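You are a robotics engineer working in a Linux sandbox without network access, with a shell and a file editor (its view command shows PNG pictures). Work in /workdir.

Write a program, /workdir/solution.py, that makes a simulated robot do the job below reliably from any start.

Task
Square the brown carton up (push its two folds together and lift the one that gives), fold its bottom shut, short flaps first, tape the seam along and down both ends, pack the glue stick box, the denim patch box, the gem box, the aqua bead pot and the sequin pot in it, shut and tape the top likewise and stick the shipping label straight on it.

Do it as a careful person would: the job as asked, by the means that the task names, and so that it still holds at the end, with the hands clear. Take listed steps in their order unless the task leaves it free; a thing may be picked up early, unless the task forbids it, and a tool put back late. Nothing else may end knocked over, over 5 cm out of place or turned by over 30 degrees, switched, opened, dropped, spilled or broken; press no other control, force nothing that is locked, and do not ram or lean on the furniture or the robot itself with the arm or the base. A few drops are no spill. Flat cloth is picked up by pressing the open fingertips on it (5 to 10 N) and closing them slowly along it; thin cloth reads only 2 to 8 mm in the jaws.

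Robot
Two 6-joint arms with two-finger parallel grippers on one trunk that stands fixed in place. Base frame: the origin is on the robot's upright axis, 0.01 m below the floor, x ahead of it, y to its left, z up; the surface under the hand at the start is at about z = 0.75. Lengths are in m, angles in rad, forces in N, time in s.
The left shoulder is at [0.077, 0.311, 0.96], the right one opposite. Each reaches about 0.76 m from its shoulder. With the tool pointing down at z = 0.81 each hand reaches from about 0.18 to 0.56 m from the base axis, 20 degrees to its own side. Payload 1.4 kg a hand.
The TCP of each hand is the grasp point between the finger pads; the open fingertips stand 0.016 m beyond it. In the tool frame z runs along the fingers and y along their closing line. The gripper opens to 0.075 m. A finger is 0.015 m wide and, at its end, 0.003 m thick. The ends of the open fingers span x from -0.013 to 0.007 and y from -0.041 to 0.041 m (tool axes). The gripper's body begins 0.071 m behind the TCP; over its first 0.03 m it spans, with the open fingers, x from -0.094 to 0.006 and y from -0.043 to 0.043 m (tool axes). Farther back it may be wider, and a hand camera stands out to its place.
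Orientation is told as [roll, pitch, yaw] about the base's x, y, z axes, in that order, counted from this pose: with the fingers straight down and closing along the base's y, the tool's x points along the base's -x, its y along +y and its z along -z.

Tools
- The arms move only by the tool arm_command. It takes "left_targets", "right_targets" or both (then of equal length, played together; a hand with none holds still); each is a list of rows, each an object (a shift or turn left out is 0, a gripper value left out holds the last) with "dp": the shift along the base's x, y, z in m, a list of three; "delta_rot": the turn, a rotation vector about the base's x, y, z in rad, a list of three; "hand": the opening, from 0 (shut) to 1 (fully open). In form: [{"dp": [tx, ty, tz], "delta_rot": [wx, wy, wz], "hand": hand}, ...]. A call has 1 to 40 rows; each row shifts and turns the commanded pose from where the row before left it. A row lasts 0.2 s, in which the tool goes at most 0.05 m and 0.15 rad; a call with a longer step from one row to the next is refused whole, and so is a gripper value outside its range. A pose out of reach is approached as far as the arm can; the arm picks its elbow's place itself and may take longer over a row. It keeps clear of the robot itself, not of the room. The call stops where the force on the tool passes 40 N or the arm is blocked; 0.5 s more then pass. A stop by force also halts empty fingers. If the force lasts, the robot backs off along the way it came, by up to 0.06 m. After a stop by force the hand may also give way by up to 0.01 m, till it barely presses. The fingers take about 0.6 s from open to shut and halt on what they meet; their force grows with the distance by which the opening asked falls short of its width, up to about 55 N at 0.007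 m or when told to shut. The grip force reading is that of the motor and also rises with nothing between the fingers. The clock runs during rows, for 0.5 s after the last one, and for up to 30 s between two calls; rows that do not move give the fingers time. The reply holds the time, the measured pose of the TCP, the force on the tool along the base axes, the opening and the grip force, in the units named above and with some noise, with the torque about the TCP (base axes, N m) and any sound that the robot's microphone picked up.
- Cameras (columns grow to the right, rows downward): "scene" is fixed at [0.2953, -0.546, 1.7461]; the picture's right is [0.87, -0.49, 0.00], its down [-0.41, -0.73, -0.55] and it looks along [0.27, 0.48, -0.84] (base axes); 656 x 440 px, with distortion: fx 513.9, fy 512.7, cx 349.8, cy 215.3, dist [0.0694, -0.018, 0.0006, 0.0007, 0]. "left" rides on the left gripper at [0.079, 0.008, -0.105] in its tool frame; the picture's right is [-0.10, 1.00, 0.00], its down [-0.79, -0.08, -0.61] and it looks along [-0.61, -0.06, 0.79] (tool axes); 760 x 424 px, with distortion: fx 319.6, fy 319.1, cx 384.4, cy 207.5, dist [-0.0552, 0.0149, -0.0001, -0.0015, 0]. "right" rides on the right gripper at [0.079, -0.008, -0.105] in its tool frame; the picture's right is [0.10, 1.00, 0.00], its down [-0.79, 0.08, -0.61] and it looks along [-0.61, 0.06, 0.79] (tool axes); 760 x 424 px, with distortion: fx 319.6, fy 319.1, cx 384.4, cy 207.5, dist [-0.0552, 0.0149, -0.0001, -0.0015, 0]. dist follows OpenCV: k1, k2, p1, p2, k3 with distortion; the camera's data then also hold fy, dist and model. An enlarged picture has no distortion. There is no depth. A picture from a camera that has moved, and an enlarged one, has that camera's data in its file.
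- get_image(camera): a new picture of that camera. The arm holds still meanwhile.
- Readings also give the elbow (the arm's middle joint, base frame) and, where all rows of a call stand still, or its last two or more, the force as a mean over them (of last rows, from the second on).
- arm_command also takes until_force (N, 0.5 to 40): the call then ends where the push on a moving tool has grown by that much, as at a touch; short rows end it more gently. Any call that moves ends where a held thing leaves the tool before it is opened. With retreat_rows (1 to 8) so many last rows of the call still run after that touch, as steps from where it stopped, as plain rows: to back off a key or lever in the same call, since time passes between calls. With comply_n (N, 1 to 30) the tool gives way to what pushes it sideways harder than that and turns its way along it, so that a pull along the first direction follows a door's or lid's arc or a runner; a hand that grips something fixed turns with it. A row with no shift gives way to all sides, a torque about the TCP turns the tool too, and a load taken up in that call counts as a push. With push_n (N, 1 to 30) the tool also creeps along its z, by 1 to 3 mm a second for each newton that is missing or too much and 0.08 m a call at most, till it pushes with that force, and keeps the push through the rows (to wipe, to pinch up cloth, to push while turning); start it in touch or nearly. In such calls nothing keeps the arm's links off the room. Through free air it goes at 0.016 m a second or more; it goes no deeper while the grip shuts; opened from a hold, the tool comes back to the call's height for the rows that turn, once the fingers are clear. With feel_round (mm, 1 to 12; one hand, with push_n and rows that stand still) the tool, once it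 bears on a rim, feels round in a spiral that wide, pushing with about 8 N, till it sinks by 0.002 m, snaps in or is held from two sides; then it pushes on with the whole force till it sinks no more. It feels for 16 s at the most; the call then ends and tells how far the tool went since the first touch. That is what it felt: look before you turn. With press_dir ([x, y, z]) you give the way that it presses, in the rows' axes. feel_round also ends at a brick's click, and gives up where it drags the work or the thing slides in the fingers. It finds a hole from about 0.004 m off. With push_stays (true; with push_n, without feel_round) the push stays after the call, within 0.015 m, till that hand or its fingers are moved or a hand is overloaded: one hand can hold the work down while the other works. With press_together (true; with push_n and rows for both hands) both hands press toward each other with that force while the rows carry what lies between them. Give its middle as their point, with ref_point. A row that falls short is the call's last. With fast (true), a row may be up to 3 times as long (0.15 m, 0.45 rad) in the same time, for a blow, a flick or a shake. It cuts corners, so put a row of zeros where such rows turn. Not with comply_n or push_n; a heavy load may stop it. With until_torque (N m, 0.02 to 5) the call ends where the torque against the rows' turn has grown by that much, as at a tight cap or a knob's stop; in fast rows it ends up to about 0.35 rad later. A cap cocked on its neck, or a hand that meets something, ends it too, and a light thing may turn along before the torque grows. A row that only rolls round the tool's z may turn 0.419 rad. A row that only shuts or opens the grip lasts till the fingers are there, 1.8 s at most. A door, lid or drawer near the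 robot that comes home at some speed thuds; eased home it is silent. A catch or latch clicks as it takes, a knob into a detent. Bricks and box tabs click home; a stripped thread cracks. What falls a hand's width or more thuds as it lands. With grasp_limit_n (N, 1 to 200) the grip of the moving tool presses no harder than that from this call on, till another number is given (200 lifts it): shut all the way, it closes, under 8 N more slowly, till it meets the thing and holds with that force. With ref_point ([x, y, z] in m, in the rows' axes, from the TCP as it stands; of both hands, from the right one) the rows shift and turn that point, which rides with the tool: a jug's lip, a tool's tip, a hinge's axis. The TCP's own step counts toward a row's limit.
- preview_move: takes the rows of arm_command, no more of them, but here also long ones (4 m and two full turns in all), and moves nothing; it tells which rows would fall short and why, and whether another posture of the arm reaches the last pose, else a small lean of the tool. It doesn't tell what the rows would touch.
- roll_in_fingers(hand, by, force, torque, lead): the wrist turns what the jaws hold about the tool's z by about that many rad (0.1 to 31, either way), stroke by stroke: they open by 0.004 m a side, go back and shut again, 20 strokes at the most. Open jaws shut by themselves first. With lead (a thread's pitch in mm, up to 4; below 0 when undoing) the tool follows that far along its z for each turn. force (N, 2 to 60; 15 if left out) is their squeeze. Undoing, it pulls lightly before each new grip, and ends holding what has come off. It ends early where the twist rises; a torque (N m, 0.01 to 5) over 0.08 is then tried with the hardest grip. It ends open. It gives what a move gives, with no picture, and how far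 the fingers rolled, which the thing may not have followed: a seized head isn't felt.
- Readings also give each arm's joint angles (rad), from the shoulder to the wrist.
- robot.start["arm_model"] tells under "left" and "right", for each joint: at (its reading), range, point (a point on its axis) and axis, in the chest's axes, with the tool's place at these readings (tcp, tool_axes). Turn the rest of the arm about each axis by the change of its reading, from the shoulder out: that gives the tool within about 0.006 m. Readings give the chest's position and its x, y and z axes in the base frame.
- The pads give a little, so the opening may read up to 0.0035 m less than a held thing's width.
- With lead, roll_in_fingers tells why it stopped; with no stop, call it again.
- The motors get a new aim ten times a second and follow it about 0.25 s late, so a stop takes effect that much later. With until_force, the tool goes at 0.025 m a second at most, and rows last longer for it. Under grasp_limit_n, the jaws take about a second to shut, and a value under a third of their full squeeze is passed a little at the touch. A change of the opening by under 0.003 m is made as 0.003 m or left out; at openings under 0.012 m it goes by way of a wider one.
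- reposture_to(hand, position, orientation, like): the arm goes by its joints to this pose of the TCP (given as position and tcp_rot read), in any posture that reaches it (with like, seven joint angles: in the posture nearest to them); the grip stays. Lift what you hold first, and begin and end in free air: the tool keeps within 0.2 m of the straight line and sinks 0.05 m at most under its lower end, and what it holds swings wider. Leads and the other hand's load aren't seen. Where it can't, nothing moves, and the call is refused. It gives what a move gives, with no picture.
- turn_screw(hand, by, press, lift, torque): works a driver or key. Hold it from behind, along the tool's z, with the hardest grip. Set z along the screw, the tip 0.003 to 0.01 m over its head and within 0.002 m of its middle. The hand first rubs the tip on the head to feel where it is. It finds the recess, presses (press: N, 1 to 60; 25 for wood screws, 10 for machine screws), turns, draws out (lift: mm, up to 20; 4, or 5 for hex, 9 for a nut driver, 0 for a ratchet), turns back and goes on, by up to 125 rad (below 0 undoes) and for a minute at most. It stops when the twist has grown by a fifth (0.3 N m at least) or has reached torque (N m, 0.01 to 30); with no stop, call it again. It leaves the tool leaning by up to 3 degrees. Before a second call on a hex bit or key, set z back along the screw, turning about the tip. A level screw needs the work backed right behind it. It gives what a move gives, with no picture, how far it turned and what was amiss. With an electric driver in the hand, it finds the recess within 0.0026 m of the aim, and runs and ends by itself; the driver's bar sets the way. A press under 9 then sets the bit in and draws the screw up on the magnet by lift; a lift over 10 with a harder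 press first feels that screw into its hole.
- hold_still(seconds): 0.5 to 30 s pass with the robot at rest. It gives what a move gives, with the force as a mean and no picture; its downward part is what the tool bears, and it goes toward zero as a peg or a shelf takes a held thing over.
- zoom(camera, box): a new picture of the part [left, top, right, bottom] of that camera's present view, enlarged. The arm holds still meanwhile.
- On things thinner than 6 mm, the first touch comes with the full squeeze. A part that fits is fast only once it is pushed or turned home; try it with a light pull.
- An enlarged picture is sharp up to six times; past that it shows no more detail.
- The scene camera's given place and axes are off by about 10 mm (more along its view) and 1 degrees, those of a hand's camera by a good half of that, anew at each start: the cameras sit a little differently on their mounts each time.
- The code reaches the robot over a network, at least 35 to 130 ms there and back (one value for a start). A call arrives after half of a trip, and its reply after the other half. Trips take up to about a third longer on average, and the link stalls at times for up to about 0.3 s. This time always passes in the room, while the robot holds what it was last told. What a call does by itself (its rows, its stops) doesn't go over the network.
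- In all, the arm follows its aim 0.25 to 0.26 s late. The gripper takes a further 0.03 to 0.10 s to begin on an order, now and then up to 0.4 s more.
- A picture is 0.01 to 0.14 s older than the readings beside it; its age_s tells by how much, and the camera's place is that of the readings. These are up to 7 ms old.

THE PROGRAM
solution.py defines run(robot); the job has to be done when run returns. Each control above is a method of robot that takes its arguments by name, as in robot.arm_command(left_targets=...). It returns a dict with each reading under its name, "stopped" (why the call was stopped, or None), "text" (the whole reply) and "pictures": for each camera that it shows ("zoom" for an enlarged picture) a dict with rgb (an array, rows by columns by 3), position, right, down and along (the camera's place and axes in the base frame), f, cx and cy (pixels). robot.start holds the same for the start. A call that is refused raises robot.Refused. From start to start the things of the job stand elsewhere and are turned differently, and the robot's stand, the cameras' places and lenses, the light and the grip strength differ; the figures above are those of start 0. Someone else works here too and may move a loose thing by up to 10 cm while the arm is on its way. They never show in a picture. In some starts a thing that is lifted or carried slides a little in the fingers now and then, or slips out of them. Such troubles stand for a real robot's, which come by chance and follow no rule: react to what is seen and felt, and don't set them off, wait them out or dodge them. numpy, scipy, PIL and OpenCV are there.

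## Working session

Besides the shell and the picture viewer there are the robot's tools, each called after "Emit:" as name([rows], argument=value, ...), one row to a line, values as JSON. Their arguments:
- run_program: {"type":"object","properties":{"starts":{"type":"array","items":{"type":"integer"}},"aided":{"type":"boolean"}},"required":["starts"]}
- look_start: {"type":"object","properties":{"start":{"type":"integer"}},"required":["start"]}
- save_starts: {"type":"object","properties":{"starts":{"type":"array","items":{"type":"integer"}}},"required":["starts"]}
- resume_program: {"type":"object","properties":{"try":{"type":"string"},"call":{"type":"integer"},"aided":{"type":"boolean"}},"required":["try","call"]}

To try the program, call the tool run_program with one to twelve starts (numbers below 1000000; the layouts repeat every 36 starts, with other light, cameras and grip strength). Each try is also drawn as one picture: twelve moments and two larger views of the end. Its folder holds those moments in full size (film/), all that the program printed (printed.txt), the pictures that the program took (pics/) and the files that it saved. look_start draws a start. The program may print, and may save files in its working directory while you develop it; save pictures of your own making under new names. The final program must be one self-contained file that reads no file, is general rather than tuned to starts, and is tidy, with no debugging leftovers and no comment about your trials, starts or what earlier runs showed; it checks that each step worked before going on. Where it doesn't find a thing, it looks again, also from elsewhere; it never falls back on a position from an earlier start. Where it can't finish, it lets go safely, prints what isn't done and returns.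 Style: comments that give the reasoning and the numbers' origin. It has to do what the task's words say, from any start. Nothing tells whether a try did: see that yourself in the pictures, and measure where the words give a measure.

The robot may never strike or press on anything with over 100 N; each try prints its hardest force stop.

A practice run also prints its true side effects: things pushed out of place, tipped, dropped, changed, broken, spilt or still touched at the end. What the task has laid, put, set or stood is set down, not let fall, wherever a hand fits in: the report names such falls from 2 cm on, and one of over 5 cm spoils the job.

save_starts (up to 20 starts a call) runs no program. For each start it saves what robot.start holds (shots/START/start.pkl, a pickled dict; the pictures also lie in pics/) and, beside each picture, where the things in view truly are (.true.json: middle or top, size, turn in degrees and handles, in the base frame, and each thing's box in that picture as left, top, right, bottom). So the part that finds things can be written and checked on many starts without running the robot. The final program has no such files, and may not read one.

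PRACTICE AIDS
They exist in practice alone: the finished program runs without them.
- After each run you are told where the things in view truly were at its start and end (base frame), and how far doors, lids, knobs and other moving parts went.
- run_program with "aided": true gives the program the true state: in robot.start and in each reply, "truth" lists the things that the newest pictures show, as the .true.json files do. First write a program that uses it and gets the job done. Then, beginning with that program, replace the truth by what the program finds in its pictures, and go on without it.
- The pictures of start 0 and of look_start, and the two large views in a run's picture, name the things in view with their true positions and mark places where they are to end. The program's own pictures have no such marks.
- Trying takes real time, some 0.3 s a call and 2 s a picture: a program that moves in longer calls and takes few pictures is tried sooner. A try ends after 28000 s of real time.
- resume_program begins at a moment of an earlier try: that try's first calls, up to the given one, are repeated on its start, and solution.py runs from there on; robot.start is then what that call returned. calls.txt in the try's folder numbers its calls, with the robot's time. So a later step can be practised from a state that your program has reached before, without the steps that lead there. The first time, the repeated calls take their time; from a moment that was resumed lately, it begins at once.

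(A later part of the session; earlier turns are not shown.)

Emit:
run_program(starts=[54,55,56,60,61,62,63,64,67,68,69,70], aided=true)

```text
start 54: the program ran to its end; ended at 1919 s after 952 calls; force stops 0; side effects: none; picture: runs/070_start54/film.png
truly, at the start (base frame, m): brown carton middle [0.465, -0.026, 0.735], turned -97.0 degrees; glue stick box middle [0.618, 0.223, 0.753], turned -101.0 degrees; brown carton inside top [0.42, -0.02, 0.822], turned -97.0 degrees; denim patch box middle [0.54, 0.238, 0.752], turned -101.0 degrees; gem box middle [0.46, 0.254, 0.754], turned -101.0 degrees; aqua bead pot middle [0.392, 0.313, 0.76], turned -101.0 degrees; sequin pot middle [0.374, 0.225, 0.76], turned -101.0 degrees; shipping label middle [0.723, -0.356, 0.808], turned -90.0 degrees; brown carton back bottom flap middle [0.35, -0.182, 0.745], turned to 0.0 degrees (shut 90.0, open 0.0); brown carton front bottom flap middle [0.372, -0.014, 0.735], turned to 0.0 degrees (shut 90.0, open 0.0); brown carton left bottom flap middle [0.38, 0.021, 0.742], turned to 0.0 degrees (shut 90.0, open 0.0); brown carton right bottom flap middle [0.349, -0.218, 0.738], turned to -0.0 degrees (shut 90.0, open 0.0); brown carton back wall middle [0.443, -0.194, 0.745], turned to 178.0 degrees (shut 90.0, open 0.0); brown carton left wall middle [0.469, 0.009, 0.742], turned to 2.0 degrees (shut 90.0, open 0.0); brown carton right wall middle [0.438, -0.229, 0.738], turned to 2.0 degrees (shut 90.0, open 0.0); brown carton back top flap middle [0.536, -0.206, 0.745], turned to 0.0 degrees (shut 90.0, open 0.0)
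truly, at the end (base frame, m): brown carton middle [0.384, -0.105, 0.786], turned 140.0 degrees; shipping label middle [0.445, 0.011, 0.838], turned -130.0 degrees; red tape gun middle [0.497, -0.432, 0.762], turned 16.0 degrees; order board middle [0.501, 0.246, 0.737], turned -101.0 degrees
truly, parts that move: brown carton back bottom flap turns from 90 (shut) to 0 (open) degrees: 0 at the start, -10.1 to 90.4 on the way, 90 at the end; brown carton front bottom flap turns from 90 (shut) to 0 (open) degrees: 0 at the start, -1.8 to 90.3 on the way, 90 at the end; brown carton left bottom flap turns from 90 (shut) to 0 (open) degrees: 0 at the start, 0 to 147.7 on the way, 89.7 at the end; brown carton right bottom flap turns from 90 (shut) to 0 (open) degrees: -0 at the start, -0 to 152.1 on the way, 89.7 at the end; brown carton back wall turns from 90 (shut) to 0 (open) degrees: 178 at the start, 45.8 to 178 on the way, 89.9 at the end; brown carton left wall turns from 90 (shut) to 0 (open) degrees: 2 at the start, 2 to 134.2 on the way, 90.1 at the end; brown carton right wall turns from 90 (shut) to 0 (open) degrees: 2 at the start, 2 to 134.2 on the way, 90.1 at the end; brown carton back top flap turns from 90 (shut) to 0 (open) degrees: 0 at the start, -6.6 to 90.3 on the way, 90.2 at the end

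start 55: the program ran to its end; ended at 2234 s after 1092 calls; force stops 0; side effects: none; picture: runs/070_start55/film.png
truly, at the start (base frame, m): brown carton middle [0.491, 0.066, 0.744], turned -68.0 degrees; glue stick box middle [0.636, 0.333, 0.762], turned -88.0 degrees; brown carton inside top [0.45, 0.049, 0.831], turned -68.0 degrees; denim patch box middle [0.556, 0.331, 0.761], turned -88.0 degrees; gem box middle [0.474, 0.328, 0.763], turned -88.0 degrees; aqua bead pot middle [0.395, 0.371, 0.769], turned -88.0 degrees; sequin pot middle [0.398, 0.281, 0.769], turned -88.0 degrees; shipping label middle [0.709, -0.255, 0.817], turned -96.0 degrees; brown carton front bottom flap middle [0.404, 0.031, 0.744], turned to 0.0 degrees (shut 90.0, open 0.0); brown carton left bottom flap middle [0.395, 0.066, 0.751], turned to 0.0 degrees (shut 90.0, open 0.0); brown carton back bottom flap middle [0.466, -0.127, 0.754], turned to 0.0 degrees (shut 90.0, open 0.0); brown carton right bottom flap middle [0.483, -0.158, 0.747], turned to -0.0 degrees (shut 90.0, open 0.0); brown carton left wall middle [0.478, 0.099, 0.751], turned to 2.0 degrees (shut 90.0, open 0.0); brown carton back wall middle [0.553, -0.092, 0.754], turned to 178.0 degrees (shut 90.0, open 0.0); brown carton right wall middle [0.566, -0.125, 0.747], turned to 2.0 degrees (shut 90.0, open 0.0); brown carton left top flap middle [0.562, 0.131, 0.751], turned to 0.0 degrees (shut 90.0, open 0.0)
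truly, at the end (base frame, m): brown carton middle [0.386, -0.105, 0.795], turned 138.0 degrees; shipping label middle [0.448, 0.01, 0.847], turned -132.0 degrees; red tape gun middle [0.486, -0.348, 0.771], turned 3.0 degrees; order board middle [0.516, 0.33, 0.746], turned -88.0 degrees
truly, parts that move: brown carton front bottom flap turns from 90 (shut) to 0 (open) degrees: 0 at the start, -0.5 to 90.3 on the way, 90 at the end; brown carton left bottom flap turns from 90 (shut) to 0 (open) degrees: 0 at the start, 0 to 149.1 on the way, 89.7 at the end; brown carton back bottom flap turns from 90 (shut) to 0 (open) degrees: 0 at the start, -7.6 to 90.3 on the way, 90 at the end; brown carton right bottom flap turns from 90 (shut) to 0 (open) degrees: -0 at the start, -4.8 to 150.8 on the way, 89.7 at the end; brown carton left wall turns from 90 (shut) to 0 (open) degrees: 2 at the start, 2 to 135 on the way, 89.4 at the end; brown carton back wall turns from 90 (shut) to 0 (open) degrees: 178 at the start, 45 to 178 on the way, 90.6 at the end; brown carton right wall turns from 90 (shut) to 0 (open) degrees: 2 at the start, 2 to 135 on the way, 89.4 at the end; brown carton left top flap turns from 90 (shut) to 0 (open) degrees: 0 at the start, -53 to 133.7 on the way, 89.8 at the end

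start 56: the program ran to its end; ended at 2472 s after 1179 calls; force stops 0; side effects: none; picture: runs/070_start56/film.png
truly, at the start (base frame, m): brown carton middle [0.374, 0.073, 0.75], turned -70.0 degrees; glue stick box middle [0.466, 0.358, 0.768], turned -87.0 degrees; brown carton inside top [0.332, 0.058, 0.837], turned -70.0 degrees; denim patch box middle [0.386, 0.353, 0.767], turned -87.0 degrees; gem box middle [0.304, 0.348, 0.769], turned -87.0 degrees; aqua bead pot middle [0.224, 0.389, 0.775], turned -87.0 degrees; sequin pot middle [0.229, 0.299, 0.775], turned -87.0 degrees; shipping label middle [0.647, -0.211, 0.823], turned -80.0 degrees; order board middle [0.346, 0.351, 0.752], turned -87.0 degrees; brown carton front bottom flap middle [0.286, 0.041, 0.75], turned to 0.0 degrees (shut 90.0, open 0.0); brown carton left bottom flap middle [0.278, 0.075, 0.757], turned to 0.0 degrees (shut 90.0, open 0.0); brown carton left wall middle [0.362, 0.106, 0.757], turned to 2.0 degrees (shut 90.0, open 0.0); brown carton back bottom flap middle [0.344, -0.119, 0.76], turned to 0.0 degrees (shut 90.0, open 0.0); brown carton back wall middle [0.432, -0.087, 0.76], turned to 178.0 degrees (shut 90.0, open 0.0); brown carton right bottom flap middle [0.36, -0.15, 0.753], turned to -0.0 degrees (shut 90.0, open 0.0); brown carton left top flap middle [0.446, 0.137, 0.757], turned to 0.0 degrees (shut 90.0, open 0.0)
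truly, at the end (base frame, m): brown carton middle [0.46, -0.143, 0.885], turned -46.0 degrees; glue stick box middle [0.466, 0.358, 0.768], turned -87.0 degrees; brown carton inside top [0.522, -0.082, 0.929], turned -46.0 degrees; denim patch box middle [0.386, 0.353, 0.767], turned -87.0 degrees; gem box middle [0.304, 0.348, 0.769], turned -87.0 degrees; aqua bead pot middle [0.224, 0.389, 0.775], turned -87.0 degrees; sequin pot middle [0.229, 0.299, 0.775], turned -87.0 degrees; shipping label middle [0.647, -0.212, 0.823], turned -80.0 degrees; order board middle [0.346, 0.351, 0.752], turned -87.0 degrees; red tape gun middle [0.425, -0.557, 0.777], turned 26.0 degrees; denim shorts middle [0.515, 0.607, 0.782], its own corners (two of the hem, then the upper outer ends) [[0.51, 0.561, 0.75], [0.638, 0.584, 0.749], [0.625, 0.688, 0.754], [0.475, 0.697, 0.75]], the middle of its top edge [0.588, 0.636, 0.75], 18% lying open; brown carton front bottom flap middle [0.491, -0.113, 0.935], turned to 90.2 degrees (shut 90.0, open 0.0); brown carton front top flap middle [0.46, -0.143, 0.791], turned to -0.2 degrees (shut 90.0, open 0.0); brown carton right bottom flap middle [0.579, -0.139, 0.93], turned to 91.5 degrees (shut 90.0, open 0.0)
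truly, parts that move: brown carton front bottom flap turns from 90 (shut) to 0 (open) degrees: 0 at the start, -2 to 90.4 on the way, 90.2 at the end; brown carton left bottom flap turns from 90 (shut) to 0 (open) degrees: 0 at the start, -4.5 to 153.2 on the way, 92.2 at the end; brown carton left wall turns from 90 (shut) to 0 (open) degrees: 2 at the start, 2 to 134.7 on the way, 88.8 at the end; brown carton back bottom flap turns from 90 (shut) to 0 (open) degrees: 0 at the start, -9.1 to 90.4 on the way, 90 at the end; brown carton back wall turns from 90 (shut) to 0 (open) degrees: 178 at the start, 45.3 to 178 on the way, 91.2 at the end; brown carton right bottom flap turns from 90 (shut) to 0 (open) degrees: -0 at the start, -0 to 152 on the way, 91.5 at the end; brown carton left top flap turns from 90 (shut) to 0 (open) degrees: 0 at the start, 0 to 0.4 on the way, 0.2 at the end; brown carton front top flap turns from 90 (shut) to 0 (open) degrees: 0 at the start, -3.5 to 2.2 on the way, -0.2 at the end

start 60: the program ran to its end; ended at 3128 s after 1612 calls; force stops 0; side effects: none; picture: runs/070_start60/film.png
truly, at the start (base frame, m): brown carton middle [0.485, 0.009, 0.747], turned -106.0 degrees; glue stick box middle [0.389, 0.277, 0.765], turned 83.0 degrees; brown carton inside top [0.442, 0.021, 0.834], turned -106.0 degrees; denim patch box middle [0.468, 0.267, 0.764], turned 83.0 degrees; gem box middle [0.549, 0.257, 0.766], turned 83.0 degrees; aqua bead pot middle [0.621, 0.203, 0.772], turned 83.0 degrees; sequin pot middle [0.632, 0.292, 0.772], turned 83.0 degrees; shipping label middle [0.694, -0.367, 0.82], turned -90.0 degrees; brown carton back bottom flap middle [0.349, -0.129, 0.757], turned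 to 0.0 degrees (shut 90.0, open 0.0); brown carton back wall middle [0.44, -0.154, 0.757], turned to 178.0 degrees (shut 90.0, open 0.0); brown carton front bottom flap middle [0.395, 0.035, 0.747], turned to 0.0 degrees (shut 90.0, open 0.0); brown carton left bottom flap middle [0.408, 0.067, 0.754], turned to 0.0 degrees (shut 90.0, open 0.0); brown carton back top flap middle [0.53, -0.18, 0.757], turned to 0.0 degrees (shut 90.0, open 0.0); order board middle [0.508, 0.262, 0.749], turned 83.0 degrees; brown carton left wall middle [0.495, 0.043, 0.754], turned to 2.0 degrees (shut 90.0, open 0.0); brown carton front top flap middle [0.576, -0.016, 0.747], turned to 0.0 degrees (shut 90.0, open 0.0)
truly, at the end (base frame, m): brown carton middle [0.384, -0.111, 0.798], turned 141.0 degrees; shipping label middle [0.44, 0.011, 0.85], turned -128.0 degrees; red tape gun middle [0.459, -0.489, 0.774], turned -6.0 degrees; order board middle [0.508, 0.262, 0.749], turned 83.0 degrees; brown carton front top flap middle [0.411, -0.077, 0.848], turned to 90.1 degrees (shut 90.0, open 0.0)
truly, parts that move: brown carton back bottom flap turns from 90 (shut) to 0 (open) degrees: 0 at the start, -7.1 to 90.3 on the way, 90 at the end; brown carton back wall turns from 90 (shut) to 0 (open) degrees: 178 at the start, 45.9 to 178 on the way, 89 at the end; brown carton front bottom flap turns from 90 (shut) to 0 (open) degrees: 0 at the start, -2.1 to 90.3 on the way, 90 at the end; brown carton left bottom flap turns from 90 (shut) to 0 (open) degrees: 0 at the start, 0 to 145.1 on the way, 89.7 at the end; brown carton back top flap turns from 90 (shut) to 0 (open) degrees: 0 at the start, -9.3 to 90.3 on the way, 90 at the end; brown carton left wall turns from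 90 (shut) to 0 (open) degrees: 2 at the start, 2 to 134.1 on the way, 91 at the end; brown carton front top flap turns from 90 (shut) to 0 (open) degrees: 0 at the start, -0.4 to 90.3 on the way, 90.1 at the end; brown carton left top flap turns from 90 (shut) to 0 (open) degrees: 0 at the start, -52.4 to 134.1 on the way, 89.8 at the end

start 61: the program ran to its end; ended at 2137 s after 1033 calls; force stops 0; side effects: none; picture: runs/070_start61/film.png
truly, at the start (base frame, m): brown carton middle [0.51, 0.15, 0.751], turned -84.0 degrees; glue stick box middle [0.579, 0.428, 0.769], turned -81.0 degrees; brown carton inside top [0.465, 0.145, 0.838], turned -84.0 degrees; denim patch box middle [0.5, 0.415, 0.768], turned -81.0 degrees; gem box middle [0.419, 0.402, 0.77], turned -81.0 degrees; aqua bead pot middle [0.335, 0.433, 0.776], turned -81.0 degrees; sequin pot middle [0.35, 0.344, 0.776], turned -81.0 degrees; shipping label middle [0.746, -0.138, 0.825], turned -92.0 degrees; brown carton back bottom flap middle [0.436, -0.029, 0.761], turned to 0.0 degrees (shut 90.0, open 0.0); brown carton right bottom flap middle [0.443, -0.064, 0.754], turned to -0.0 degrees (shut 90.0, open 0.0); brown carton front bottom flap middle [0.416, 0.139, 0.751], turned to 0.0 degrees (shut 90.0, open 0.0); brown carton left bottom flap middle [0.416, 0.175, 0.758], turned to 0.0 degrees (shut 90.0, open 0.0); brown carton back wall middle [0.529, -0.019, 0.761], turned to 178.0 degrees (shut 90.0, open 0.0); order board middle [0.461, 0.408, 0.753], turned -81.0 degrees; brown carton left wall middle [0.506, 0.185, 0.758], turned to 2.0 degrees (shut 90.0, open 0.0); brown carton back top flap middle [0.622, -0.008, 0.761], turned to 0.0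 degrees (shut 90.0, open 0.0)
truly, at the end (base frame, m): brown carton middle [0.557, 0.102, 0.802], turned -65.0 degrees; shipping label middle [0.433, 0.042, 0.854], turned -153.0 degrees; order board middle [0.462, 0.409, 0.753], turned -81.0 degrees; brown carton left wall middle [0.426, 0.177, 0.802], turned to 91.2 degrees (shut 90.0, open 0.0); brown carton left top flap middle [0.443, 0.137, 0.849], turned to 89.9 degrees (shut 90.0, open 0.0); red tape gun middle [0.535, -0.262, 0.778], turned 9.0 degrees
truly, parts that move: brown carton back bottom flap turns from 90 (shut) to 0 (open) degrees: 0 at the start, -9.2 to 90.3 on the way, 90 at the end; brown carton right bottom flap turns from 90 (shut) to 0 (open) degrees: -0 at the start, -4.3 to 147.6 on the way, 89.7 at the end; brown carton front bottom flap turns from 90 (shut) to 0 (open) degrees: 0 at the start, -2.1 to 90.3 on the way, 90 at the end; brown carton left bottom flap turns from 90 (shut) to 0 (open) degrees: 0 at the start, -1.4 to 144.6 on the way, 89.7 at the end; brown carton back wall turns from 90 (shut) to 0 (open) degrees: 178 at the start, 45 to 178 on the way, 88.8 at the end; brown carton left wall turns from 90 (shut) to 0 (open) degrees: 2 at the start, 2 to 135 on the way, 91.2 at the end; brown carton back top flap turns from 90 (shut) to 0 (open) degrees: 0 at the start, -0.8 to 90.3 on the way, 90.1 at the end; brown carton left top flap turns from 90 (shut) to 0 (open) degrees: 0 at the start, -53.5 to 141.4 on the way, 89.9 at the end

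start 62: the program ran to its end; ended at 2024 s after 983 calls; force stops 0; side effects: none; picture: runs/070_start62/film.png
truly, at the start (base frame, m): brown carton middle [0.418, 0.031, 0.746], turned -99.0 degrees; glue stick box middle [0.588, 0.331, 0.764], turned -75.0 degrees; brown carton inside top [0.374, 0.038, 0.832], turned -99.0 degrees; denim patch box middle [0.511, 0.31, 0.763], turned -75.0 degrees; gem box middle [0.431, 0.289, 0.765], turned -75.0 degrees; aqua bead pot middle [0.344, 0.312, 0.771], turned -75.0 degrees; sequin pot middle [0.368, 0.225, 0.771], turned -75.0 degrees; shipping label middle [0.635, -0.256, 0.819], turned -96.0 degrees; brown carton back bottom flap middle [0.3, -0.122, 0.756], turned to 0.0 degrees (shut 90.0, open 0.0); brown carton right bottom flap middle [0.298, -0.158, 0.749], turned to -0.0 degrees (shut 90.0, open 0.0); brown carton front bottom flap middle [0.326, 0.046, 0.746], turned to 0.0 degrees (shut 90.0, open 0.0); brown carton left bottom flap middle [0.335, 0.08, 0.753], turned to 0.0 degrees (shut 90.0, open 0.0); brown carton back wall middle [0.393, -0.137, 0.756], turned to 178.0 degrees (shut 90.0, open 0.0); brown carton right wall middle [0.387, -0.172, 0.749], turned to 2.0 degrees (shut 90.0, open 0.0); brown carton left wall middle [0.424, 0.066, 0.753], turned to 2.0 degrees (shut 90.0, open 0.0); brown carton back top flap middle [0.485, -0.151, 0.756], turned to 0.0 degrees (shut 90.0, open 0.0)
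truly, at the end (base frame, m): brown carton middle [0.505, 0.033, 0.796], turned -45.0 degrees; shipping label middle [0.417, -0.067, 0.849], turned -135.0 degrees; red tape gun middle [0.407, -0.385, 0.773], turned -3.0 degrees; order board middle [0.472, 0.3, 0.748], turned -75.0 degrees; brown carton back wall middle [0.381, -0.089, 0.796], turned to 89.4 degrees (shut 90.0, open 0.0)
truly, parts that move: brown carton back bottom flap turns from 90 (shut) to 0 (open) degrees: 0 at the start, -8.8 to 90.3 on the way, 90 at the end; brown carton right bottom flap turns from 90 (shut) to 0 (open) degrees: -0 at the start, -2.5 to 151.4 on the way, 89.7 at the end; brown carton front bottom flap turns from 90 (shut) to 0 (open) degrees: 0 at the start, -3.1 to 90.4 on the way, 90 at the end; brown carton left bottom flap turns from 90 (shut) to 0 (open) degrees: 0 at the start, -1 to 151.8 on the way, 89.7 at the end; brown carton back wall turns from 90 (shut) to 0 (open) degrees: 178 at the start, 45 to 178 on the way, 89.4 at the end; brown carton right wall turns from 90 (shut) to 0 (open) degrees: 2 at the start, 2 to 135 on the way, 90.6 at the end; brown carton left wall turns from 90 (shut) to 0 (open) degrees: 2 at the start, 2 to 135 on the way, 90.6 at the end; brown carton back top flap turns from 90 (shut) to 0 (open) degrees: 0 at the start, 0 to 90.3 on the way, 90.1 at the end

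start 63: the program ran to its end; ended at 2278 s after 1175 calls; force stops 0; side effects: none; picture: runs/070_start63/film.png
truly, at the start (base frame, m): brown carton middle [0.391, -0.045, 0.737], turned -91.0 degrees; glue stick box middle [0.276, 0.196, 0.756], turned 92.0 degrees; brown carton inside top [0.346, -0.044, 0.824], turned -91.0 degrees; denim patch box middle [0.356, 0.199, 0.755], turned 92.0 degrees; gem box middle [0.438, 0.201, 0.757], turned 92.0 degrees; aqua bead pot middle [0.517, 0.159, 0.763], turned 92.0 degrees; sequin pot middle [0.514, 0.249, 0.763], turned 92.0 degrees; shipping label middle [0.586, -0.395, 0.811], turned -91.0 degrees; brown carton front bottom flap middle [0.297, -0.043, 0.737], turned to 0.0 degrees (shut 90.0, open 0.0); brown carton back bottom flap middle [0.292, -0.212, 0.747], turned to 0.0 degrees (shut 90.0, open 0.0); brown carton left bottom flap middle [0.302, -0.008, 0.744], turned to 0.0 degrees (shut 90.0, open 0.0); brown carton right bottom flap middle [0.295, -0.248, 0.74], turned to -0.0 degrees (shut 90.0, open 0.0); brown carton back wall middle [0.386, -0.215, 0.747], turned to 178.0 degrees (shut 90.0, open 0.0); brown carton left wall middle [0.391, -0.01, 0.744], turned to 2.0 degrees (shut 90.0, open 0.0); brown carton right wall middle [0.385, -0.25, 0.74], turned to 2.0 degrees (shut 90.0, open 0.0); brown carton front top flap middle [0.484, -0.047, 0.737], turned to 0.0 degrees (shut 90.0, open 0.0)
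truly, at the end (base frame, m): brown carton middle [0.526, -0.012, 0.788], turned -50.0 degrees; shipping label middle [0.547, -0.391, 0.811], turned -95.0 degrees; red tape gun middle [0.36, -0.617, 0.765], turned -140.0 degrees; denim shorts middle [0.573, 0.449, 0.769], its own corners (two of the hem, then the upper outer ends) [[0.561, 0.404, 0.737], [0.691, 0.41, 0.737], [0.692, 0.514, 0.741], [0.545, 0.543, 0.738]], the middle of its top edge [0.649, 0.468, 0.737], 18% lying open; label feeder middle [0.573, -0.393, 0.773], turned -95.0 degrees; order board middle [0.396, 0.2, 0.74], turned 92.0 degrees; brown carton back wall middle [0.391, -0.121, 0.788], turned to 88.7 degrees (shut 90.0, open 0.0); brown carton back top flap middle [0.424, -0.093, 0.838], turned to 90.2 degrees (shut 90.0, open 0.0); brown carton right top flap middle [0.51, -0.126, 0.835], turned to 90.0 degrees (shut 90.0, open 0.0)
truly, parts that move: brown carton front bottom flap turns from 90 (shut) to 0 (open) degrees: 0 at the start, -2.4 to 90.3 on the way, 90 at the end; brown carton back bottom flap turns from 90 (shut) to 0 (open) degrees: 0 at the start, -10 to 90.3 on the way, 90 at the end; brown carton left bottom flap turns from 90 (shut) to 0 (open) degrees: 0 at the start, -1.2 to 143.7 on the way, 89.7 at the end; brown carton right bottom flap turns from 90 (shut) to 0 (open) degrees: -0 at the start, -0 to 144.8 on the way, 89.7 at the end; brown carton back wall turns from 90 (shut) to 0 (open) degrees: 178 at the start, 46.9 to 178 on the way, 88.7 at the end; brown carton left wall turns from 90 (shut) to 0 (open) degrees: 2 at the start, 2 to 133.1 on the way, 91.3 at the end; brown carton right wall turns from 90 (shut) to 0 (open) degrees: 2 at the start, 2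 to 133.1 on the way, 91.3 at the end; brown carton front top flap turns from 90 (shut) to 0 (open) degrees: 0 at the start, -8.3 to 90.3 on the way, 90.3 at the end

start 64: the program ran to its end; ended at 2305 s after 1115 calls; force stops 0; side effects: none; picture: runs/070_start64/film.png
truly, at the start (base frame, m): brown carton middle [0.493, 0.022, 0.734], turned -91.0 degrees; glue stick box middle [0.617, 0.331, 0.752], turned -80.0 degrees; brown carton inside top [0.449, 0.023, 0.821], turned -91.0 degrees; denim patch box middle [0.538, 0.317, 0.751], turned -80.0 degrees; gem box middle [0.458, 0.303, 0.753], turned -80.0 degrees; aqua bead pot middle [0.373, 0.334, 0.759], turned -80.0 degrees; sequin pot middle [0.389, 0.245, 0.759], turned -80.0 degrees; shipping label middle [0.673, -0.267, 0.807], turned -87.0 degrees; red tape gun middle [0.451, -0.377, 0.761], turned 5.0 degrees; brown carton right bottom flap middle [0.399, -0.181, 0.737], turned to -0.0 degrees (shut 90.0, open 0.0); brown carton back bottom flap middle [0.396, -0.145, 0.744], turned to 0.0 degrees (shut 90.0, open 0.0); brown carton right wall middle [0.489, -0.183, 0.737], turned to 2.0 degrees (shut 90.0, open 0.0); brown carton back wall middle [0.49, -0.147, 0.744], turned to 178.0 degrees (shut 90.0, open 0.0); order board middle [0.499, 0.31, 0.736], turned -80.0 degrees; denim shorts middle [0.667, 0.546, 0.766], its own corners (two of the hem, then the upper outer ends) [[0.655, 0.501, 0.734], [0.785, 0.506, 0.734], [0.787, 0.61, 0.738], [0.64, 0.64, 0.734]], the middle of its top edge [0.743, 0.564, 0.734], 18% lying open
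truly, at the end (base frame, m): brown carton middle [0.5, 0.063, 0.785], turned -41.0 degrees; shipping label middle [0.449, 0.052, 0.838], turned -130.0 degrees; red tape gun middle [0.45, -0.378, 0.761], turned 6.0 degrees; order board middle [0.499, 0.31, 0.736], turned -80.0 degrees
truly, parts that move: brown carton right bottom flap turns from 90 (shut) to 0 (open) degrees: -0 at the start, -0 to 150.8 on the way, 89.7 at the end; brown carton back bottom flap turns from 90 (shut) to 0 (open) degrees: 0 at the start, -7.7 to 90.3 on the way, 90 at the end; brown carton right wall turns from 90 (shut) to 0 (open) degrees: 2 at the start, 2 to 133.8 on the way, 90.5 at the end; brown carton back wall turns from 90 (shut) to 0 (open) degrees: 178 at the start, 46.2 to 178 on the way, 89.5 at the end; brown carton left bottom flap turns from 90 (shut) to 0 (open) degrees: 0 at the start, -2.4 to 151.2 on the way, 89.7 at the end; brown carton front bottom flap turns from 90 (shut) to 0 (open) degrees: 0 at the start, -2.2 to 90.4 on the way, 90 at the end; brown carton left wall turns from 90 (shut) to 0 (open) degrees: 2 at the start, 2 to 133.8 on the way, 90.5 at the end; brown carton left top flap turns from 90 (shut) to 0 (open) degrees: 0 at the start, -53.7 to 135.8 on the way, 89.8 at the end

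start 67: the program ran to its end; ended at 1430 s after 665 calls; force stops 0; side effects: none; picture: runs/070_start67/film.png
truly, at the start (base frame, m): glue stick box middle [0.44, 0.28, 0.768], turned 179.0 degrees; brown carton inside top [0.471, 0.11, 0.836], turned -104.0 degrees; denim patch box middle [0.441, 0.36, 0.767], turned 179.0 degrees; gem box middle [0.443, 0.442, 0.769], turned 179.0 degrees; aqua bead pot middle [0.489, 0.519, 0.775], turned 179.0 degrees; sequin pot middle [0.399, 0.521, 0.775], turned 179.0 degrees; shipping label middle [0.724, -0.162, 0.823], turned -88.0 degrees; brown carton back bottom flap middle [0.381, -0.042, 0.759], turned to 0.0 degrees (shut 90.0, open 0.0); brown carton right bottom flap middle [0.376, -0.077, 0.753], turned to -0.0 degrees (shut 90.0, open 0.0); brown carton front bottom flap middle [0.423, 0.123, 0.75], turned to 0.0 degrees (shut 90.0, open 0.0); brown carton back wall middle [0.472, -0.065, 0.759], turned to 178.0 degrees (shut 90.0, open 0.0); brown carton right wall middle [0.463, -0.1, 0.753], turned to 2.0 degrees (shut 90.0, open 0.0); brown carton left bottom flap middle [0.436, 0.156, 0.756], turned to 0.0 degrees (shut 90.0, open 0.0); order board middle [0.442, 0.4, 0.752], turned 179.0 degrees; brown carton left wall middle [0.523, 0.133, 0.756], turned to 2.0 degrees (shut 90.0, open 0.0); brown carton back top flap middle [0.563, -0.089, 0.759], turned to 0.0 degrees (shut 90.0, open 0.0)
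truly, at the end (base frame, m): brown carton middle [0.519, 0.2, 0.915], turned 151.0 degrees; glue stick box middle [0.44, 0.28, 0.768], turned 179.0 degrees; brown carton inside top [0.474, 0.118, 0.942], turned 151.0 degrees; denim patch box middle [0.441, 0.36, 0.767], turned 179.0 degrees; gem box middle [0.443, 0.442, 0.769], turned 179.0 degrees; aqua bead pot middle [0.489, 0.519, 0.775], turned 179.0 degrees; sequin pot middle [0.399, 0.521, 0.775], turned 179.0 degrees; shipping label middle [0.724, -0.162, 0.823], turned -88.0 degrees; red tape gun middle [0.416, -0.565, 0.777], turned 28.0 degrees; brown carton right wall middle [0.368, 0.185, 0.898], turned to 87.8 degrees (shut 90.0, open 0.0); order board middle [0.442, 0.4, 0.752], turned 179.0 degrees; brown carton right bottom flap middle [0.401, 0.156, 0.938], turned to 97.6 degrees (shut 90.0, open 0.0); brown carton right top flap middle [0.376, 0.2, 0.81], turned to 0.0 degrees (shut 90.0, open 0.0); brown carton front bottom flap middle [0.494, 0.154, 0.956], turned to 90.1 degrees (shut 90.0, open 0.0); brown carton front top flap middle [0.527, 0.214, 0.822], turned to 1.1 degrees (shut 90.0, open 0.0); brown carton back bottom flap middle [0.447, 0.082, 0.94], turned to 90.4 degrees (shut 90.0, open 0.0)
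truly, parts that move: brown carton back bottom flap turns from 90 (shut) to 0 (open) degrees: 0 at the start, -9.8 to 90.5 on the way, 90.4 at the end; brown carton right bottom flap turns from 90 (shut) to 0 (open) degrees: -0 at the start, -2.4 to 160.4 on the way, 97.6 at the end; brown carton front bottom flap turns from 90 (shut) to 0 (open) degrees: 0 at the start, -1.6 to 90.3 on the way, 90.1 at the end; brown carton back wall turns from 90 (shut) to 0 (open) degrees: 178 at the start, 47 to 178 on the way, 92.2 at the end; brown carton right wall turns from 90 (shut) to 0 (open) degrees: 2 at the start, 2 to 133 on the way, 87.8 at the end; brown carton left bottom flap turns from 90 (shut) to 0 (open) degrees: 0 at the start, -1.8 to 150.5 on the way, 91.5 at the end; brown carton left wall turns from 90 (shut) to 0 (open) degrees: 2 at the start, 2 to 133 on the way, 87.8 at the end; brown carton back top flap turns from 90 (shut) to 0 (open) degrees: 0 at the start, -1.1 to 3.2 on the way, 0.6 at the end

start 68: the program ran to its end; ended at 2289 s after 1102 calls; force stops 0; side effects: none; picture: runs/070_start68/film.png
truly, at the start (base frame, m): brown carton middle [0.506, 0.098, 0.743], turned -71.0 degrees; glue stick box middle [0.652, 0.385, 0.761], turned -79.0 degrees; brown carton inside top [0.464, 0.083, 0.829], turned -71.0 degrees; denim patch box middle [0.573, 0.37, 0.76], turned -79.0 degrees; gem box middle [0.493, 0.356, 0.762], turned -79.0 degrees; aqua bead pot middle [0.408, 0.386, 0.768], turned -79.0 degrees; sequin pot middle [0.424, 0.297, 0.768], turned -79.0 degrees; shipping label middle [0.753, -0.201, 0.816], turned -99.0 degrees; brown carton front bottom flap middle [0.417, 0.067, 0.743], turned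 to 0.0 degrees (shut 90.0, open 0.0); brown carton left bottom flap middle [0.409, 0.102, 0.75], turned to 0.0 degrees (shut 90.0, open 0.0); brown carton back bottom flap middle [0.472, -0.094, 0.753], turned to 0.0 degrees (shut 90.0, open 0.0); brown carton right bottom flap middle [0.487, -0.126, 0.746], turned to -0.0 degrees (shut 90.0, open 0.0); brown carton left wall middle [0.494, 0.131, 0.75], turned to 2.0 degrees (shut 90.0, open 0.0); brown carton back wall middle [0.561, -0.063, 0.753], turned to 178.0 degrees (shut 90.0, open 0.0); brown carton right wall middle [0.572, -0.097, 0.746], turned to 2.0 degrees (shut 90.0, open 0.0); brown carton left top flap middle [0.58, 0.16, 0.75], turned to 0.0 degrees (shut 90.0, open 0.0)
truly, at the end (base frame, m): brown carton middle [0.376, -0.125, 0.793], turned 131.0 degrees; shipping label middle [0.455, -0.013, 0.846], turned -139.0 degrees; order board middle [0.533, 0.363, 0.745], turned -80.0 degrees; red tape gun middle [0.533, -0.326, 0.77], turned -8.0 degrees; brown carton front top flap middle [0.409, -0.097, 0.844], turned to 90.1 degrees (shut 90.0, open 0.0); brown carton left top flap middle [0.495, -0.128, 0.84], turned to 89.8 degrees (shut 90.0, open 0.0)
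truly, parts that move: brown carton front bottom flap turns from 90 (shut) to 0 (open) degrees: 0 at the start, -1.6 to 90.3 on the way, 90 at the end; brown carton left bottom flap turns from 90 (shut) to 0 (open) degrees: 0 at the start, -0.2 to 145.9 on the way, 89.7 at the end; brown carton back bottom flap turns from 90 (shut) to 0 (open) degrees: 0 at the start, -9.7 to 90.3 on the way, 90 at the end; brown carton right bottom flap turns from 90 (shut) to 0 (open) degrees: -0 at the start, -0.6 to 130.5 on the way, 89.7 at the end; brown carton left wall turns from 90 (shut) to 0 (open) degrees: 2 at the start, 2 to 135 on the way, 91.1 at the end; brown carton back wall turns from 90 (shut) to 0 (open) degrees: 178 at the start, 45 to 178 on the way, 88.9 at the end; brown carton right wall turns from 90 (shut) to 0 (open) degrees: 2 at the start, 2 to 135 on the way, 91.1 at the end; brown carton left top flap turns from 90 (shut) to 0 (open) degrees: 0 at the start, -53.2 to 133.2 on the way, 89.8 at the end

start 69: the program ran to its end; ended at 1874 s after 945 calls; force stops 0; side effects: none; picture: runs/070_start69/film.png
truly, at the start (base frame, m): brown carton middle [0.394, 0.004, 0.746], turned -79.0 degrees; glue stick box middle [0.688, 0.282, 0.764], turned -88.0 degrees; brown carton inside top [0.35, -0.004, 0.833], turned -79.0 degrees; denim patch box middle [0.608, 0.279, 0.763], turned -88.0 degrees; gem box middle [0.526, 0.276, 0.765], turned -88.0 degrees; aqua bead pot middle [0.446, 0.318, 0.771], turned -88.0 degrees; sequin pot middle [0.45, 0.228, 0.771], turned -88.0 degrees; shipping label middle [0.651, -0.318, 0.819], turned -75.0 degrees; brown carton left bottom flap middle [0.299, 0.022, 0.753], turned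 to 0.0 degrees (shut 90.0, open 0.0); brown carton front bottom flap middle [0.302, -0.014, 0.746], turned to 0.0 degrees (shut 90.0, open 0.0); brown carton left wall middle [0.387, 0.039, 0.753], turned to 2.0 degrees (shut 90.0, open 0.0); brown carton back bottom flap middle [0.334, -0.18, 0.756], turned to 0.0 degrees (shut 90.0, open 0.0); brown carton back wall middle [0.426, -0.163, 0.756], turned to 178.0 degrees (shut 90.0, open 0.0); brown carton left top flap middle [0.476, 0.056, 0.753], turned to 0.0 degrees (shut 90.0, open 0.0); brown carton front top flap middle [0.486, 0.022, 0.746], turned to 0.0 degrees (shut 90.0, open 0.0); brown carton back top flap middle [0.518, -0.145, 0.756], turned to 0.0 degrees (shut 90.0, open 0.0)
truly, at the end (base frame, m): brown carton middle [0.584, 0.045, 0.796], turned -71.0 degrees; glue stick box middle [0.688, 0.282, 0.764], turned -88.0 degrees; brown carton inside top [0.502, 0.017, 0.752], turned -71.0 degrees; denim patch box middle [0.516, 0.085, 0.762], turned -71.0 degrees; gem box middle [0.487, -0.067, 0.764], turned 108.0 degrees; aqua bead pot middle [0.473, 0.312, 0.771], turned -90.0 degrees; sequin pot middle [0.543, 0.008, 0.769], turned -137.0 degrees; shipping label middle [0.651, -0.318, 0.819], turned -75.0 degrees; red tape gun middle [0.366, -0.605, 0.773], turned -131.0 degrees; brown carton left top flap middle [0.456, 0.153, 0.882], turned to -24.7 degrees (shut 90.0, open 0.0); denim shorts middle [0.578, 0.497, 0.778], its own corners (two of the hem, then the upper outer ends) [[0.57, 0.451, 0.745], [0.7, 0.467, 0.745], [0.693, 0.572, 0.75], [0.543, 0.589, 0.746]], the middle of its top edge [0.653, 0.522, 0.745], 18% lying open; brown carton left wall middle [0.462, 0.135, 0.796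], turned to 92.1 degrees (shut 90.0, open 0.0); order board middle [0.568, 0.278, 0.748], turned -88.0 degrees
truly, parts that move: brown carton left bottom flap turns from 90 (shut) to 0 (open) degrees: 0 at the start, -1.9 to 134.7 on the way, 89.8 at the end; brown carton front bottom flap turns from 90 (shut) to 0 (open) degrees: 0 at the start, -1.5 to 90.3 on the way, 90.1 at the end; brown carton left wall turns from 90 (shut) to 0 (open) degrees: 2 at the start, 2 to 135 on the way, 92.1 at the end; brown carton back bottom flap turns from 90 (shut) to 0 (open) degrees: 0 at the start, -1.7 to 90.3 on the way, 90.1 at the end; brown carton back wall turns from 90 (shut) to 0 (open) degrees: 178 at the start, 45 to 178 on the way, 87.9 at the end; brown carton left top flap turns from 90 (shut) to 0 (open) degrees: 0 at the start, -52.8 to 2.6 on the way, -24.7 at the end; brown carton front top flap turns from 90 (shut) to 0 (open) degrees: 0 at the start, -8 to 2.7 on the way, 0.9 at the end; brown carton back top flap turns from 90 (shut) to 0 (open) degrees: 0 at the start, -1 to 2.7 on the way, 1.3 at the end

start 70: the program ran to its end; ended at 2017 s after 1006 calls; force stops 0; side effects: none; picture: runs/070_start70/film.png
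truly, at the start (base frame, m): brown carton middle [0.528, 0.104, 0.745], turned -111.0 degrees; glue stick box middle [0.614, 0.37, 0.763], turned -87.0 degrees; brown carton inside top [0.487, 0.12, 0.832], turned -111.0 degrees; denim patch box middle [0.535, 0.366, 0.762], turned -87.0 degrees; gem box middle [0.453, 0.362, 0.764], turned -87.0 degrees; aqua bead pot middle [0.372, 0.403, 0.77], turned -87.0 degrees; sequin pot middle [0.377, 0.313, 0.77], turned -87.0 degrees; shipping label middle [0.739, -0.211, 0.819], turned -74.0 degrees; brown carton back bottom flap middle [0.38, -0.021, 0.755], turned to 0.0 degrees (shut 90.0, open 0.0); brown carton right bottom flap middle [0.371, -0.055, 0.748], turned to -0.0 degrees (shut 90.0, open 0.0); brown carton back wall middle [0.467, -0.055, 0.755], turned to 178.0 degrees (shut 90.0, open 0.0); brown carton right wall middle [0.455, -0.088, 0.748], turned to 2.0 degrees (shut 90.0, open 0.0); brown carton front bottom flap middle [0.441, 0.137, 0.745], turned to 0.0 degrees (shut 90.0, open 0.0); order board middle [0.495, 0.364, 0.747], turned -87.0 degrees; brown carton left bottom flap middle [0.457, 0.169, 0.752], turned to 0.0 degrees (shut 90.0, open 0.0); brown carton right top flap middle [0.539, -0.12, 0.748], turned to -0.0 degrees (shut 90.0, open 0.0)
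truly, at the end (base frame, m): brown carton middle [0.481, -0.028, 0.796], turned -47.0 degrees; shipping label middle [0.428, -0.031, 0.849], turned -137.0 degrees; order board middle [0.494, 0.364, 0.747], turned -87.0 degrees; brown carton back wall middle [0.352, -0.143, 0.796], turned to 89.1 degrees (shut 90.0, open 0.0); red tape gun middle [0.523, -0.314, 0.772], turned 0.0 degrees; brown carton back top flap middle [0.383, -0.114, 0.846], turned to 90.1 degrees (shut 90.0, open 0.0); brown carton right top flap middle [0.47, -0.143, 0.843], turned to 89.8 degrees (shut 90.0, open 0.0); brown carton right wall middle [0.499, -0.175, 0.796], turned to 90.9 degrees (shut 90.0, open 0.0)
truly, parts that move: brown carton back bottom flap turns from 90 (shut) to 0 (open) degrees: 0 at the start, -7.5 to 90.4 on the way, 90 at the end; brown carton right bottom flap turns from 90 (shut) to 0 (open) degrees: -0 at the start, -2.6 to 144.7 on the way, 89.7 at the end; brown carton back wall turns from 90 (shut) to 0 (open) degrees: 178 at the start, 46.3 to 178 on the way, 89.1 at the end; brown carton right wall turns from 90 (shut) to 0 (open) degrees: 2 at the start, 2 to 133.7 on the way, 90.9 at the end; brown carton front bottom flap turns from 90 (shut) to 0 (open) degrees: 0 at the start, -2.2 to 90.6 on the way, 90 at the end; brown carton left bottom flap turns from 90 (shut) to 0 (open) degrees: 0 at the start, -6.8 to 163.8 on the way, 89.7 at the end; brown carton right top flap turns from 90 (shut) to 0 (open) degrees: -0 at the start, -52.7 to 133.7 on the way, 89.8 at the end; brown carton back top flap turns from 90 (shut) to 0 (open) degrees: 0 at the start, -0.1 to 90.3 on the way, 90.1 at the end
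```

```bash
cd /workdir; for s in 54 55 56 60 61 62 63 64 67 68 69 70; do echo "== $s"; grep '^>P\|BUG\|BAD\|GAVE' runs/070_start$s/log.txt | sed 's/>P While //' | cut -c1-175 | uniq -c | cut -c6-; done
```

```text
== 54
== 55
 1 packing: a move was cut short (stopped in row 6 (left hand): the held thing left the tool; the commanded pose is now the measured one).
== 56
 1 > #484 C (0.437,-0.083,44) up0 c89 90,93,90,94 1,4,1,0 | moved d[-2  1  1] r0 c0 f4@4 | seen d[ 2  0 -1] r1 c0 f-39@0 BAD 
 1 taping the bottom: the tape does not hold the seam shut.
 1 > #497 C (0.437,-0.083,44) up0 c89 90,93,90,94 -3,4,1,0 | moved d[-1  0  1] r1 c-0 f39@0 | seen d[ 2  3 -1] r2 c-0 f-57@0 BAD 
 1 > #511 C (0.437,-0.083,44) up0 c89 90,93,90,94 1,4,1,0 | moved d[-2 -3  1] r2 c0 f57@0 | seen d[ 1  0 -1] r0 c0 f-33@2 BAD 
 1 > #541 C (0.433,-0.077,43) up0 c89 90,93,90,93 -0,4,1,0 | moved d[-7  3  1] r0 c-0 f33@2 | seen d[ 2  0 -1] r0 c-0 f-34@2 BAD 
 1 > #571 C (0.435,-0.080,43) up0 c89 90,92,90,93 0,4,0,0 | moved d[-5  0  1] r0 c0 f34@2 | seen d[ 2  0 -1] r0 c-1 f-34@2 BAD 
 1 > #600 C (0.436,-0.078,44) up0 c89 90,92,90,93 0,4,0,0 | moved d[-4  2  1] r1 c1 f34@2 | seen d[ 2  0 -1] r0 c-0 f-34@2 BAD 
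 1 > #630 C (0.435,-0.078,43) up0 c89 90,92,90,93 0,4,0,0 | moved d[-5  2  1] r0 c0 f33@2 | seen d[ 2  0 -1] r0 c-1 f-34@2 BAD 
 1 taping the bottom: the carton can't be brought to where the hands reach it.
 1 > #643 C (0.435,-0.078,43) up0 c89 90,92,90,93 -3,4,1,0 | moved d[-2  0  1] r0 c1 f34@2 | seen d[ 1  0 -1] r0 c-1 f-33@2 BAD 
 1 > #718 C (0.435,-0.078,43) up0 c89 90,92,90,93 0,4,0,0 | moved d[-4  2  1] r0 c1 f3@4 | seen d[ 1 -1 -1] r0 c-0 f-36@2 BAD 
 1 taping the bottom: the tape does not hold the seam shut.
 1 > #731 C (0.435,-0.078,43) up0 c89 90,92,90,93 -3,4,1,0 | moved d[-1  1  1] r0 c0 f36@2 | seen d[ 1  0 -1] r0 c-0 f-34@2 BAD 
 1 > #806 C (0.435,-0.078,43) up0 c89 90,92,90,93 0,4,0,0 | moved d[-2  0  1] r0 c0 f3@4 | seen d[ 4  3 -1] r2 c-1 f-59@0 BAD 
 1 taping the bottom: the tape does not hold the seam shut.
 1 > #819 C (0.435,-0.078,43) up0 c89 90,92,90,93 -3,4,1,0 | moved d[-4 -3  1] r2 c1 f59@0 | seen d[ 2  2 -1] r1 c-1 f-58@0 BAD 
 1 taping the bottom: the left hand has no clear way to [ 0.437 -0.035  0.933].
 1 > #1065 C (0.435,-0.079,44) up0 c89 90,92,90,92 0,4,0,0 | moved d[-2  0  1] r0 c0 f3@4 | seen d[ 4  4 -1] r3 c-1 f-58@0 BAD 
 1 taping the bottom: the tape does not hold the seam shut.
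 1 > #1078 C (0.435,-0.079,44) up0 c89 90,92,90,92 -3,4,1,0 | moved d[-4 -4  1] r3 c1 f58@0 | seen d[ 2  2 -1] r1 c-0 f-56@0 BAD 
 1 taping the bottom: the jaws missed the flap.
 1 > GAVE UP 5
== 60
 3 finding the things: the board can't be seen.
 1 folding the long top flaps: a long flap stayed up.
== 61
== 62
== 63
 1 > #788 C (0.435,-0.081,46) up1 c91 90,90,90,90 53,89,53,89 | moved d[-1 -1  0] r2 c-0 f5@5 | seen d[-1  0  0] r0 c0 f16@4 BAD 
 1 sticking the label on: the label stayed on its feeder.
 6 sticking the label on: the label feeder can't be seen.
 1 > GAVE UP 11
== 64
 1 folding the long top flaps: a move was cut short (out of reach).
== 67
 1 > #519 C (0.463,0.126,61) up0 c88 90,98,90,92 1,0,1,0 | moved d[ 22 204  15] r21 c0 f8@1 | seen d[  1  -7 -15] r11 c-1 f-57@0 BAD the carton can't be made out
 1 taping the bottom: the carton can't be made out.
 1 > #542 C (0.463,0.126,61) up0 c88 90,98,90,92 1,0,-1,0 | moved d[-1  7 15] r11 c1 f57@0 | seen d[  1  -7 -15] r11 c-1 f-57@0 BAD the carton can't be made out
 1 taping the bottom: the carton can't be made out.
 1 > #565 C (0.463,0.126,61) up0 c88 90,98,90,92 1,0,-1,0 | moved d[-1  7 15] r11 c1 f57@0 | seen d[  3  -7 -15] r11 c0 f-47@0 BAD the carton can't be made out
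 1 taping the bottom: the carton can't be made out.
 1 > #588 C (0.463,0.126,61) up0 c88 90,98,90,92 1,0,-1,0 | moved d[-3  7 15] r11 c-0 f47@0 | seen d[  2  -5 -15] r11 c1 f-46@0 BAD the carton can't be made out
 1 taping the bottom: the carton can't be made out.
 1 > #611 C (0.463,0.126,61) up0 c88 90,98,90,92 1,0,-1,0 | moved d[-2  5 15] r11 c-1 f46@0 | seen d[  2  -5 -15] r11 c1 f-47@0 BAD the carton can't be made out
 1 taping the bottom: the carton can't be made out.
 1 > #634 C (0.463,0.126,61) up0 c88 90,98,90,92 1,0,-1,0 | moved d[-2  5 15] r11 c-1 f47@0 | seen d[  2  -5 -15] r11 c2 f-46@0 BAD the carton can't be made out
 1 taping the bottom: the carton can't be made out.
 1 > #657 C (0.463,0.126,61) up0 c88 90,98,90,92 1,0,-1,0 | moved d[-2  5 15] r11 c-2 f46@0 | seen d[  4   0 -15] r11 c2 f-44@0 BAD the carton can't be made out
 1 taping the bottom: the carton can't be made out.
 1 > GAVE UP 5
== 68
 1 > #456 C (0.439,-0.085,45) up0 c91 90,90,90,90 -4,-0,0,2 | moved d[0 0 0] r1 c1 f-0@5 | seen d[3 0 0] r0 c-0 f-18@2 BAD 
 1 taping the bottom: the tape does not hold the seam shut.
 1 packing: the glue stick box has got to where it is hard to reach.
== 69
 1 packing: the aqua bead pot is no longer in the left hand.
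 1 packing: the aqua bead pot (upside down) has got to where it is hard to reach.
 4 packing: the aqua bead pot (upside down) can't be seen.
 1 packing: the aqua bead pot (upside down) has got to where it is hard to reach.
 1 > GAVE UP 7
== 70
 1 packing: a move was cut short (stopped in row 5 (left hand): the held thing left the tool; the commanded pose is now the measured one).
```

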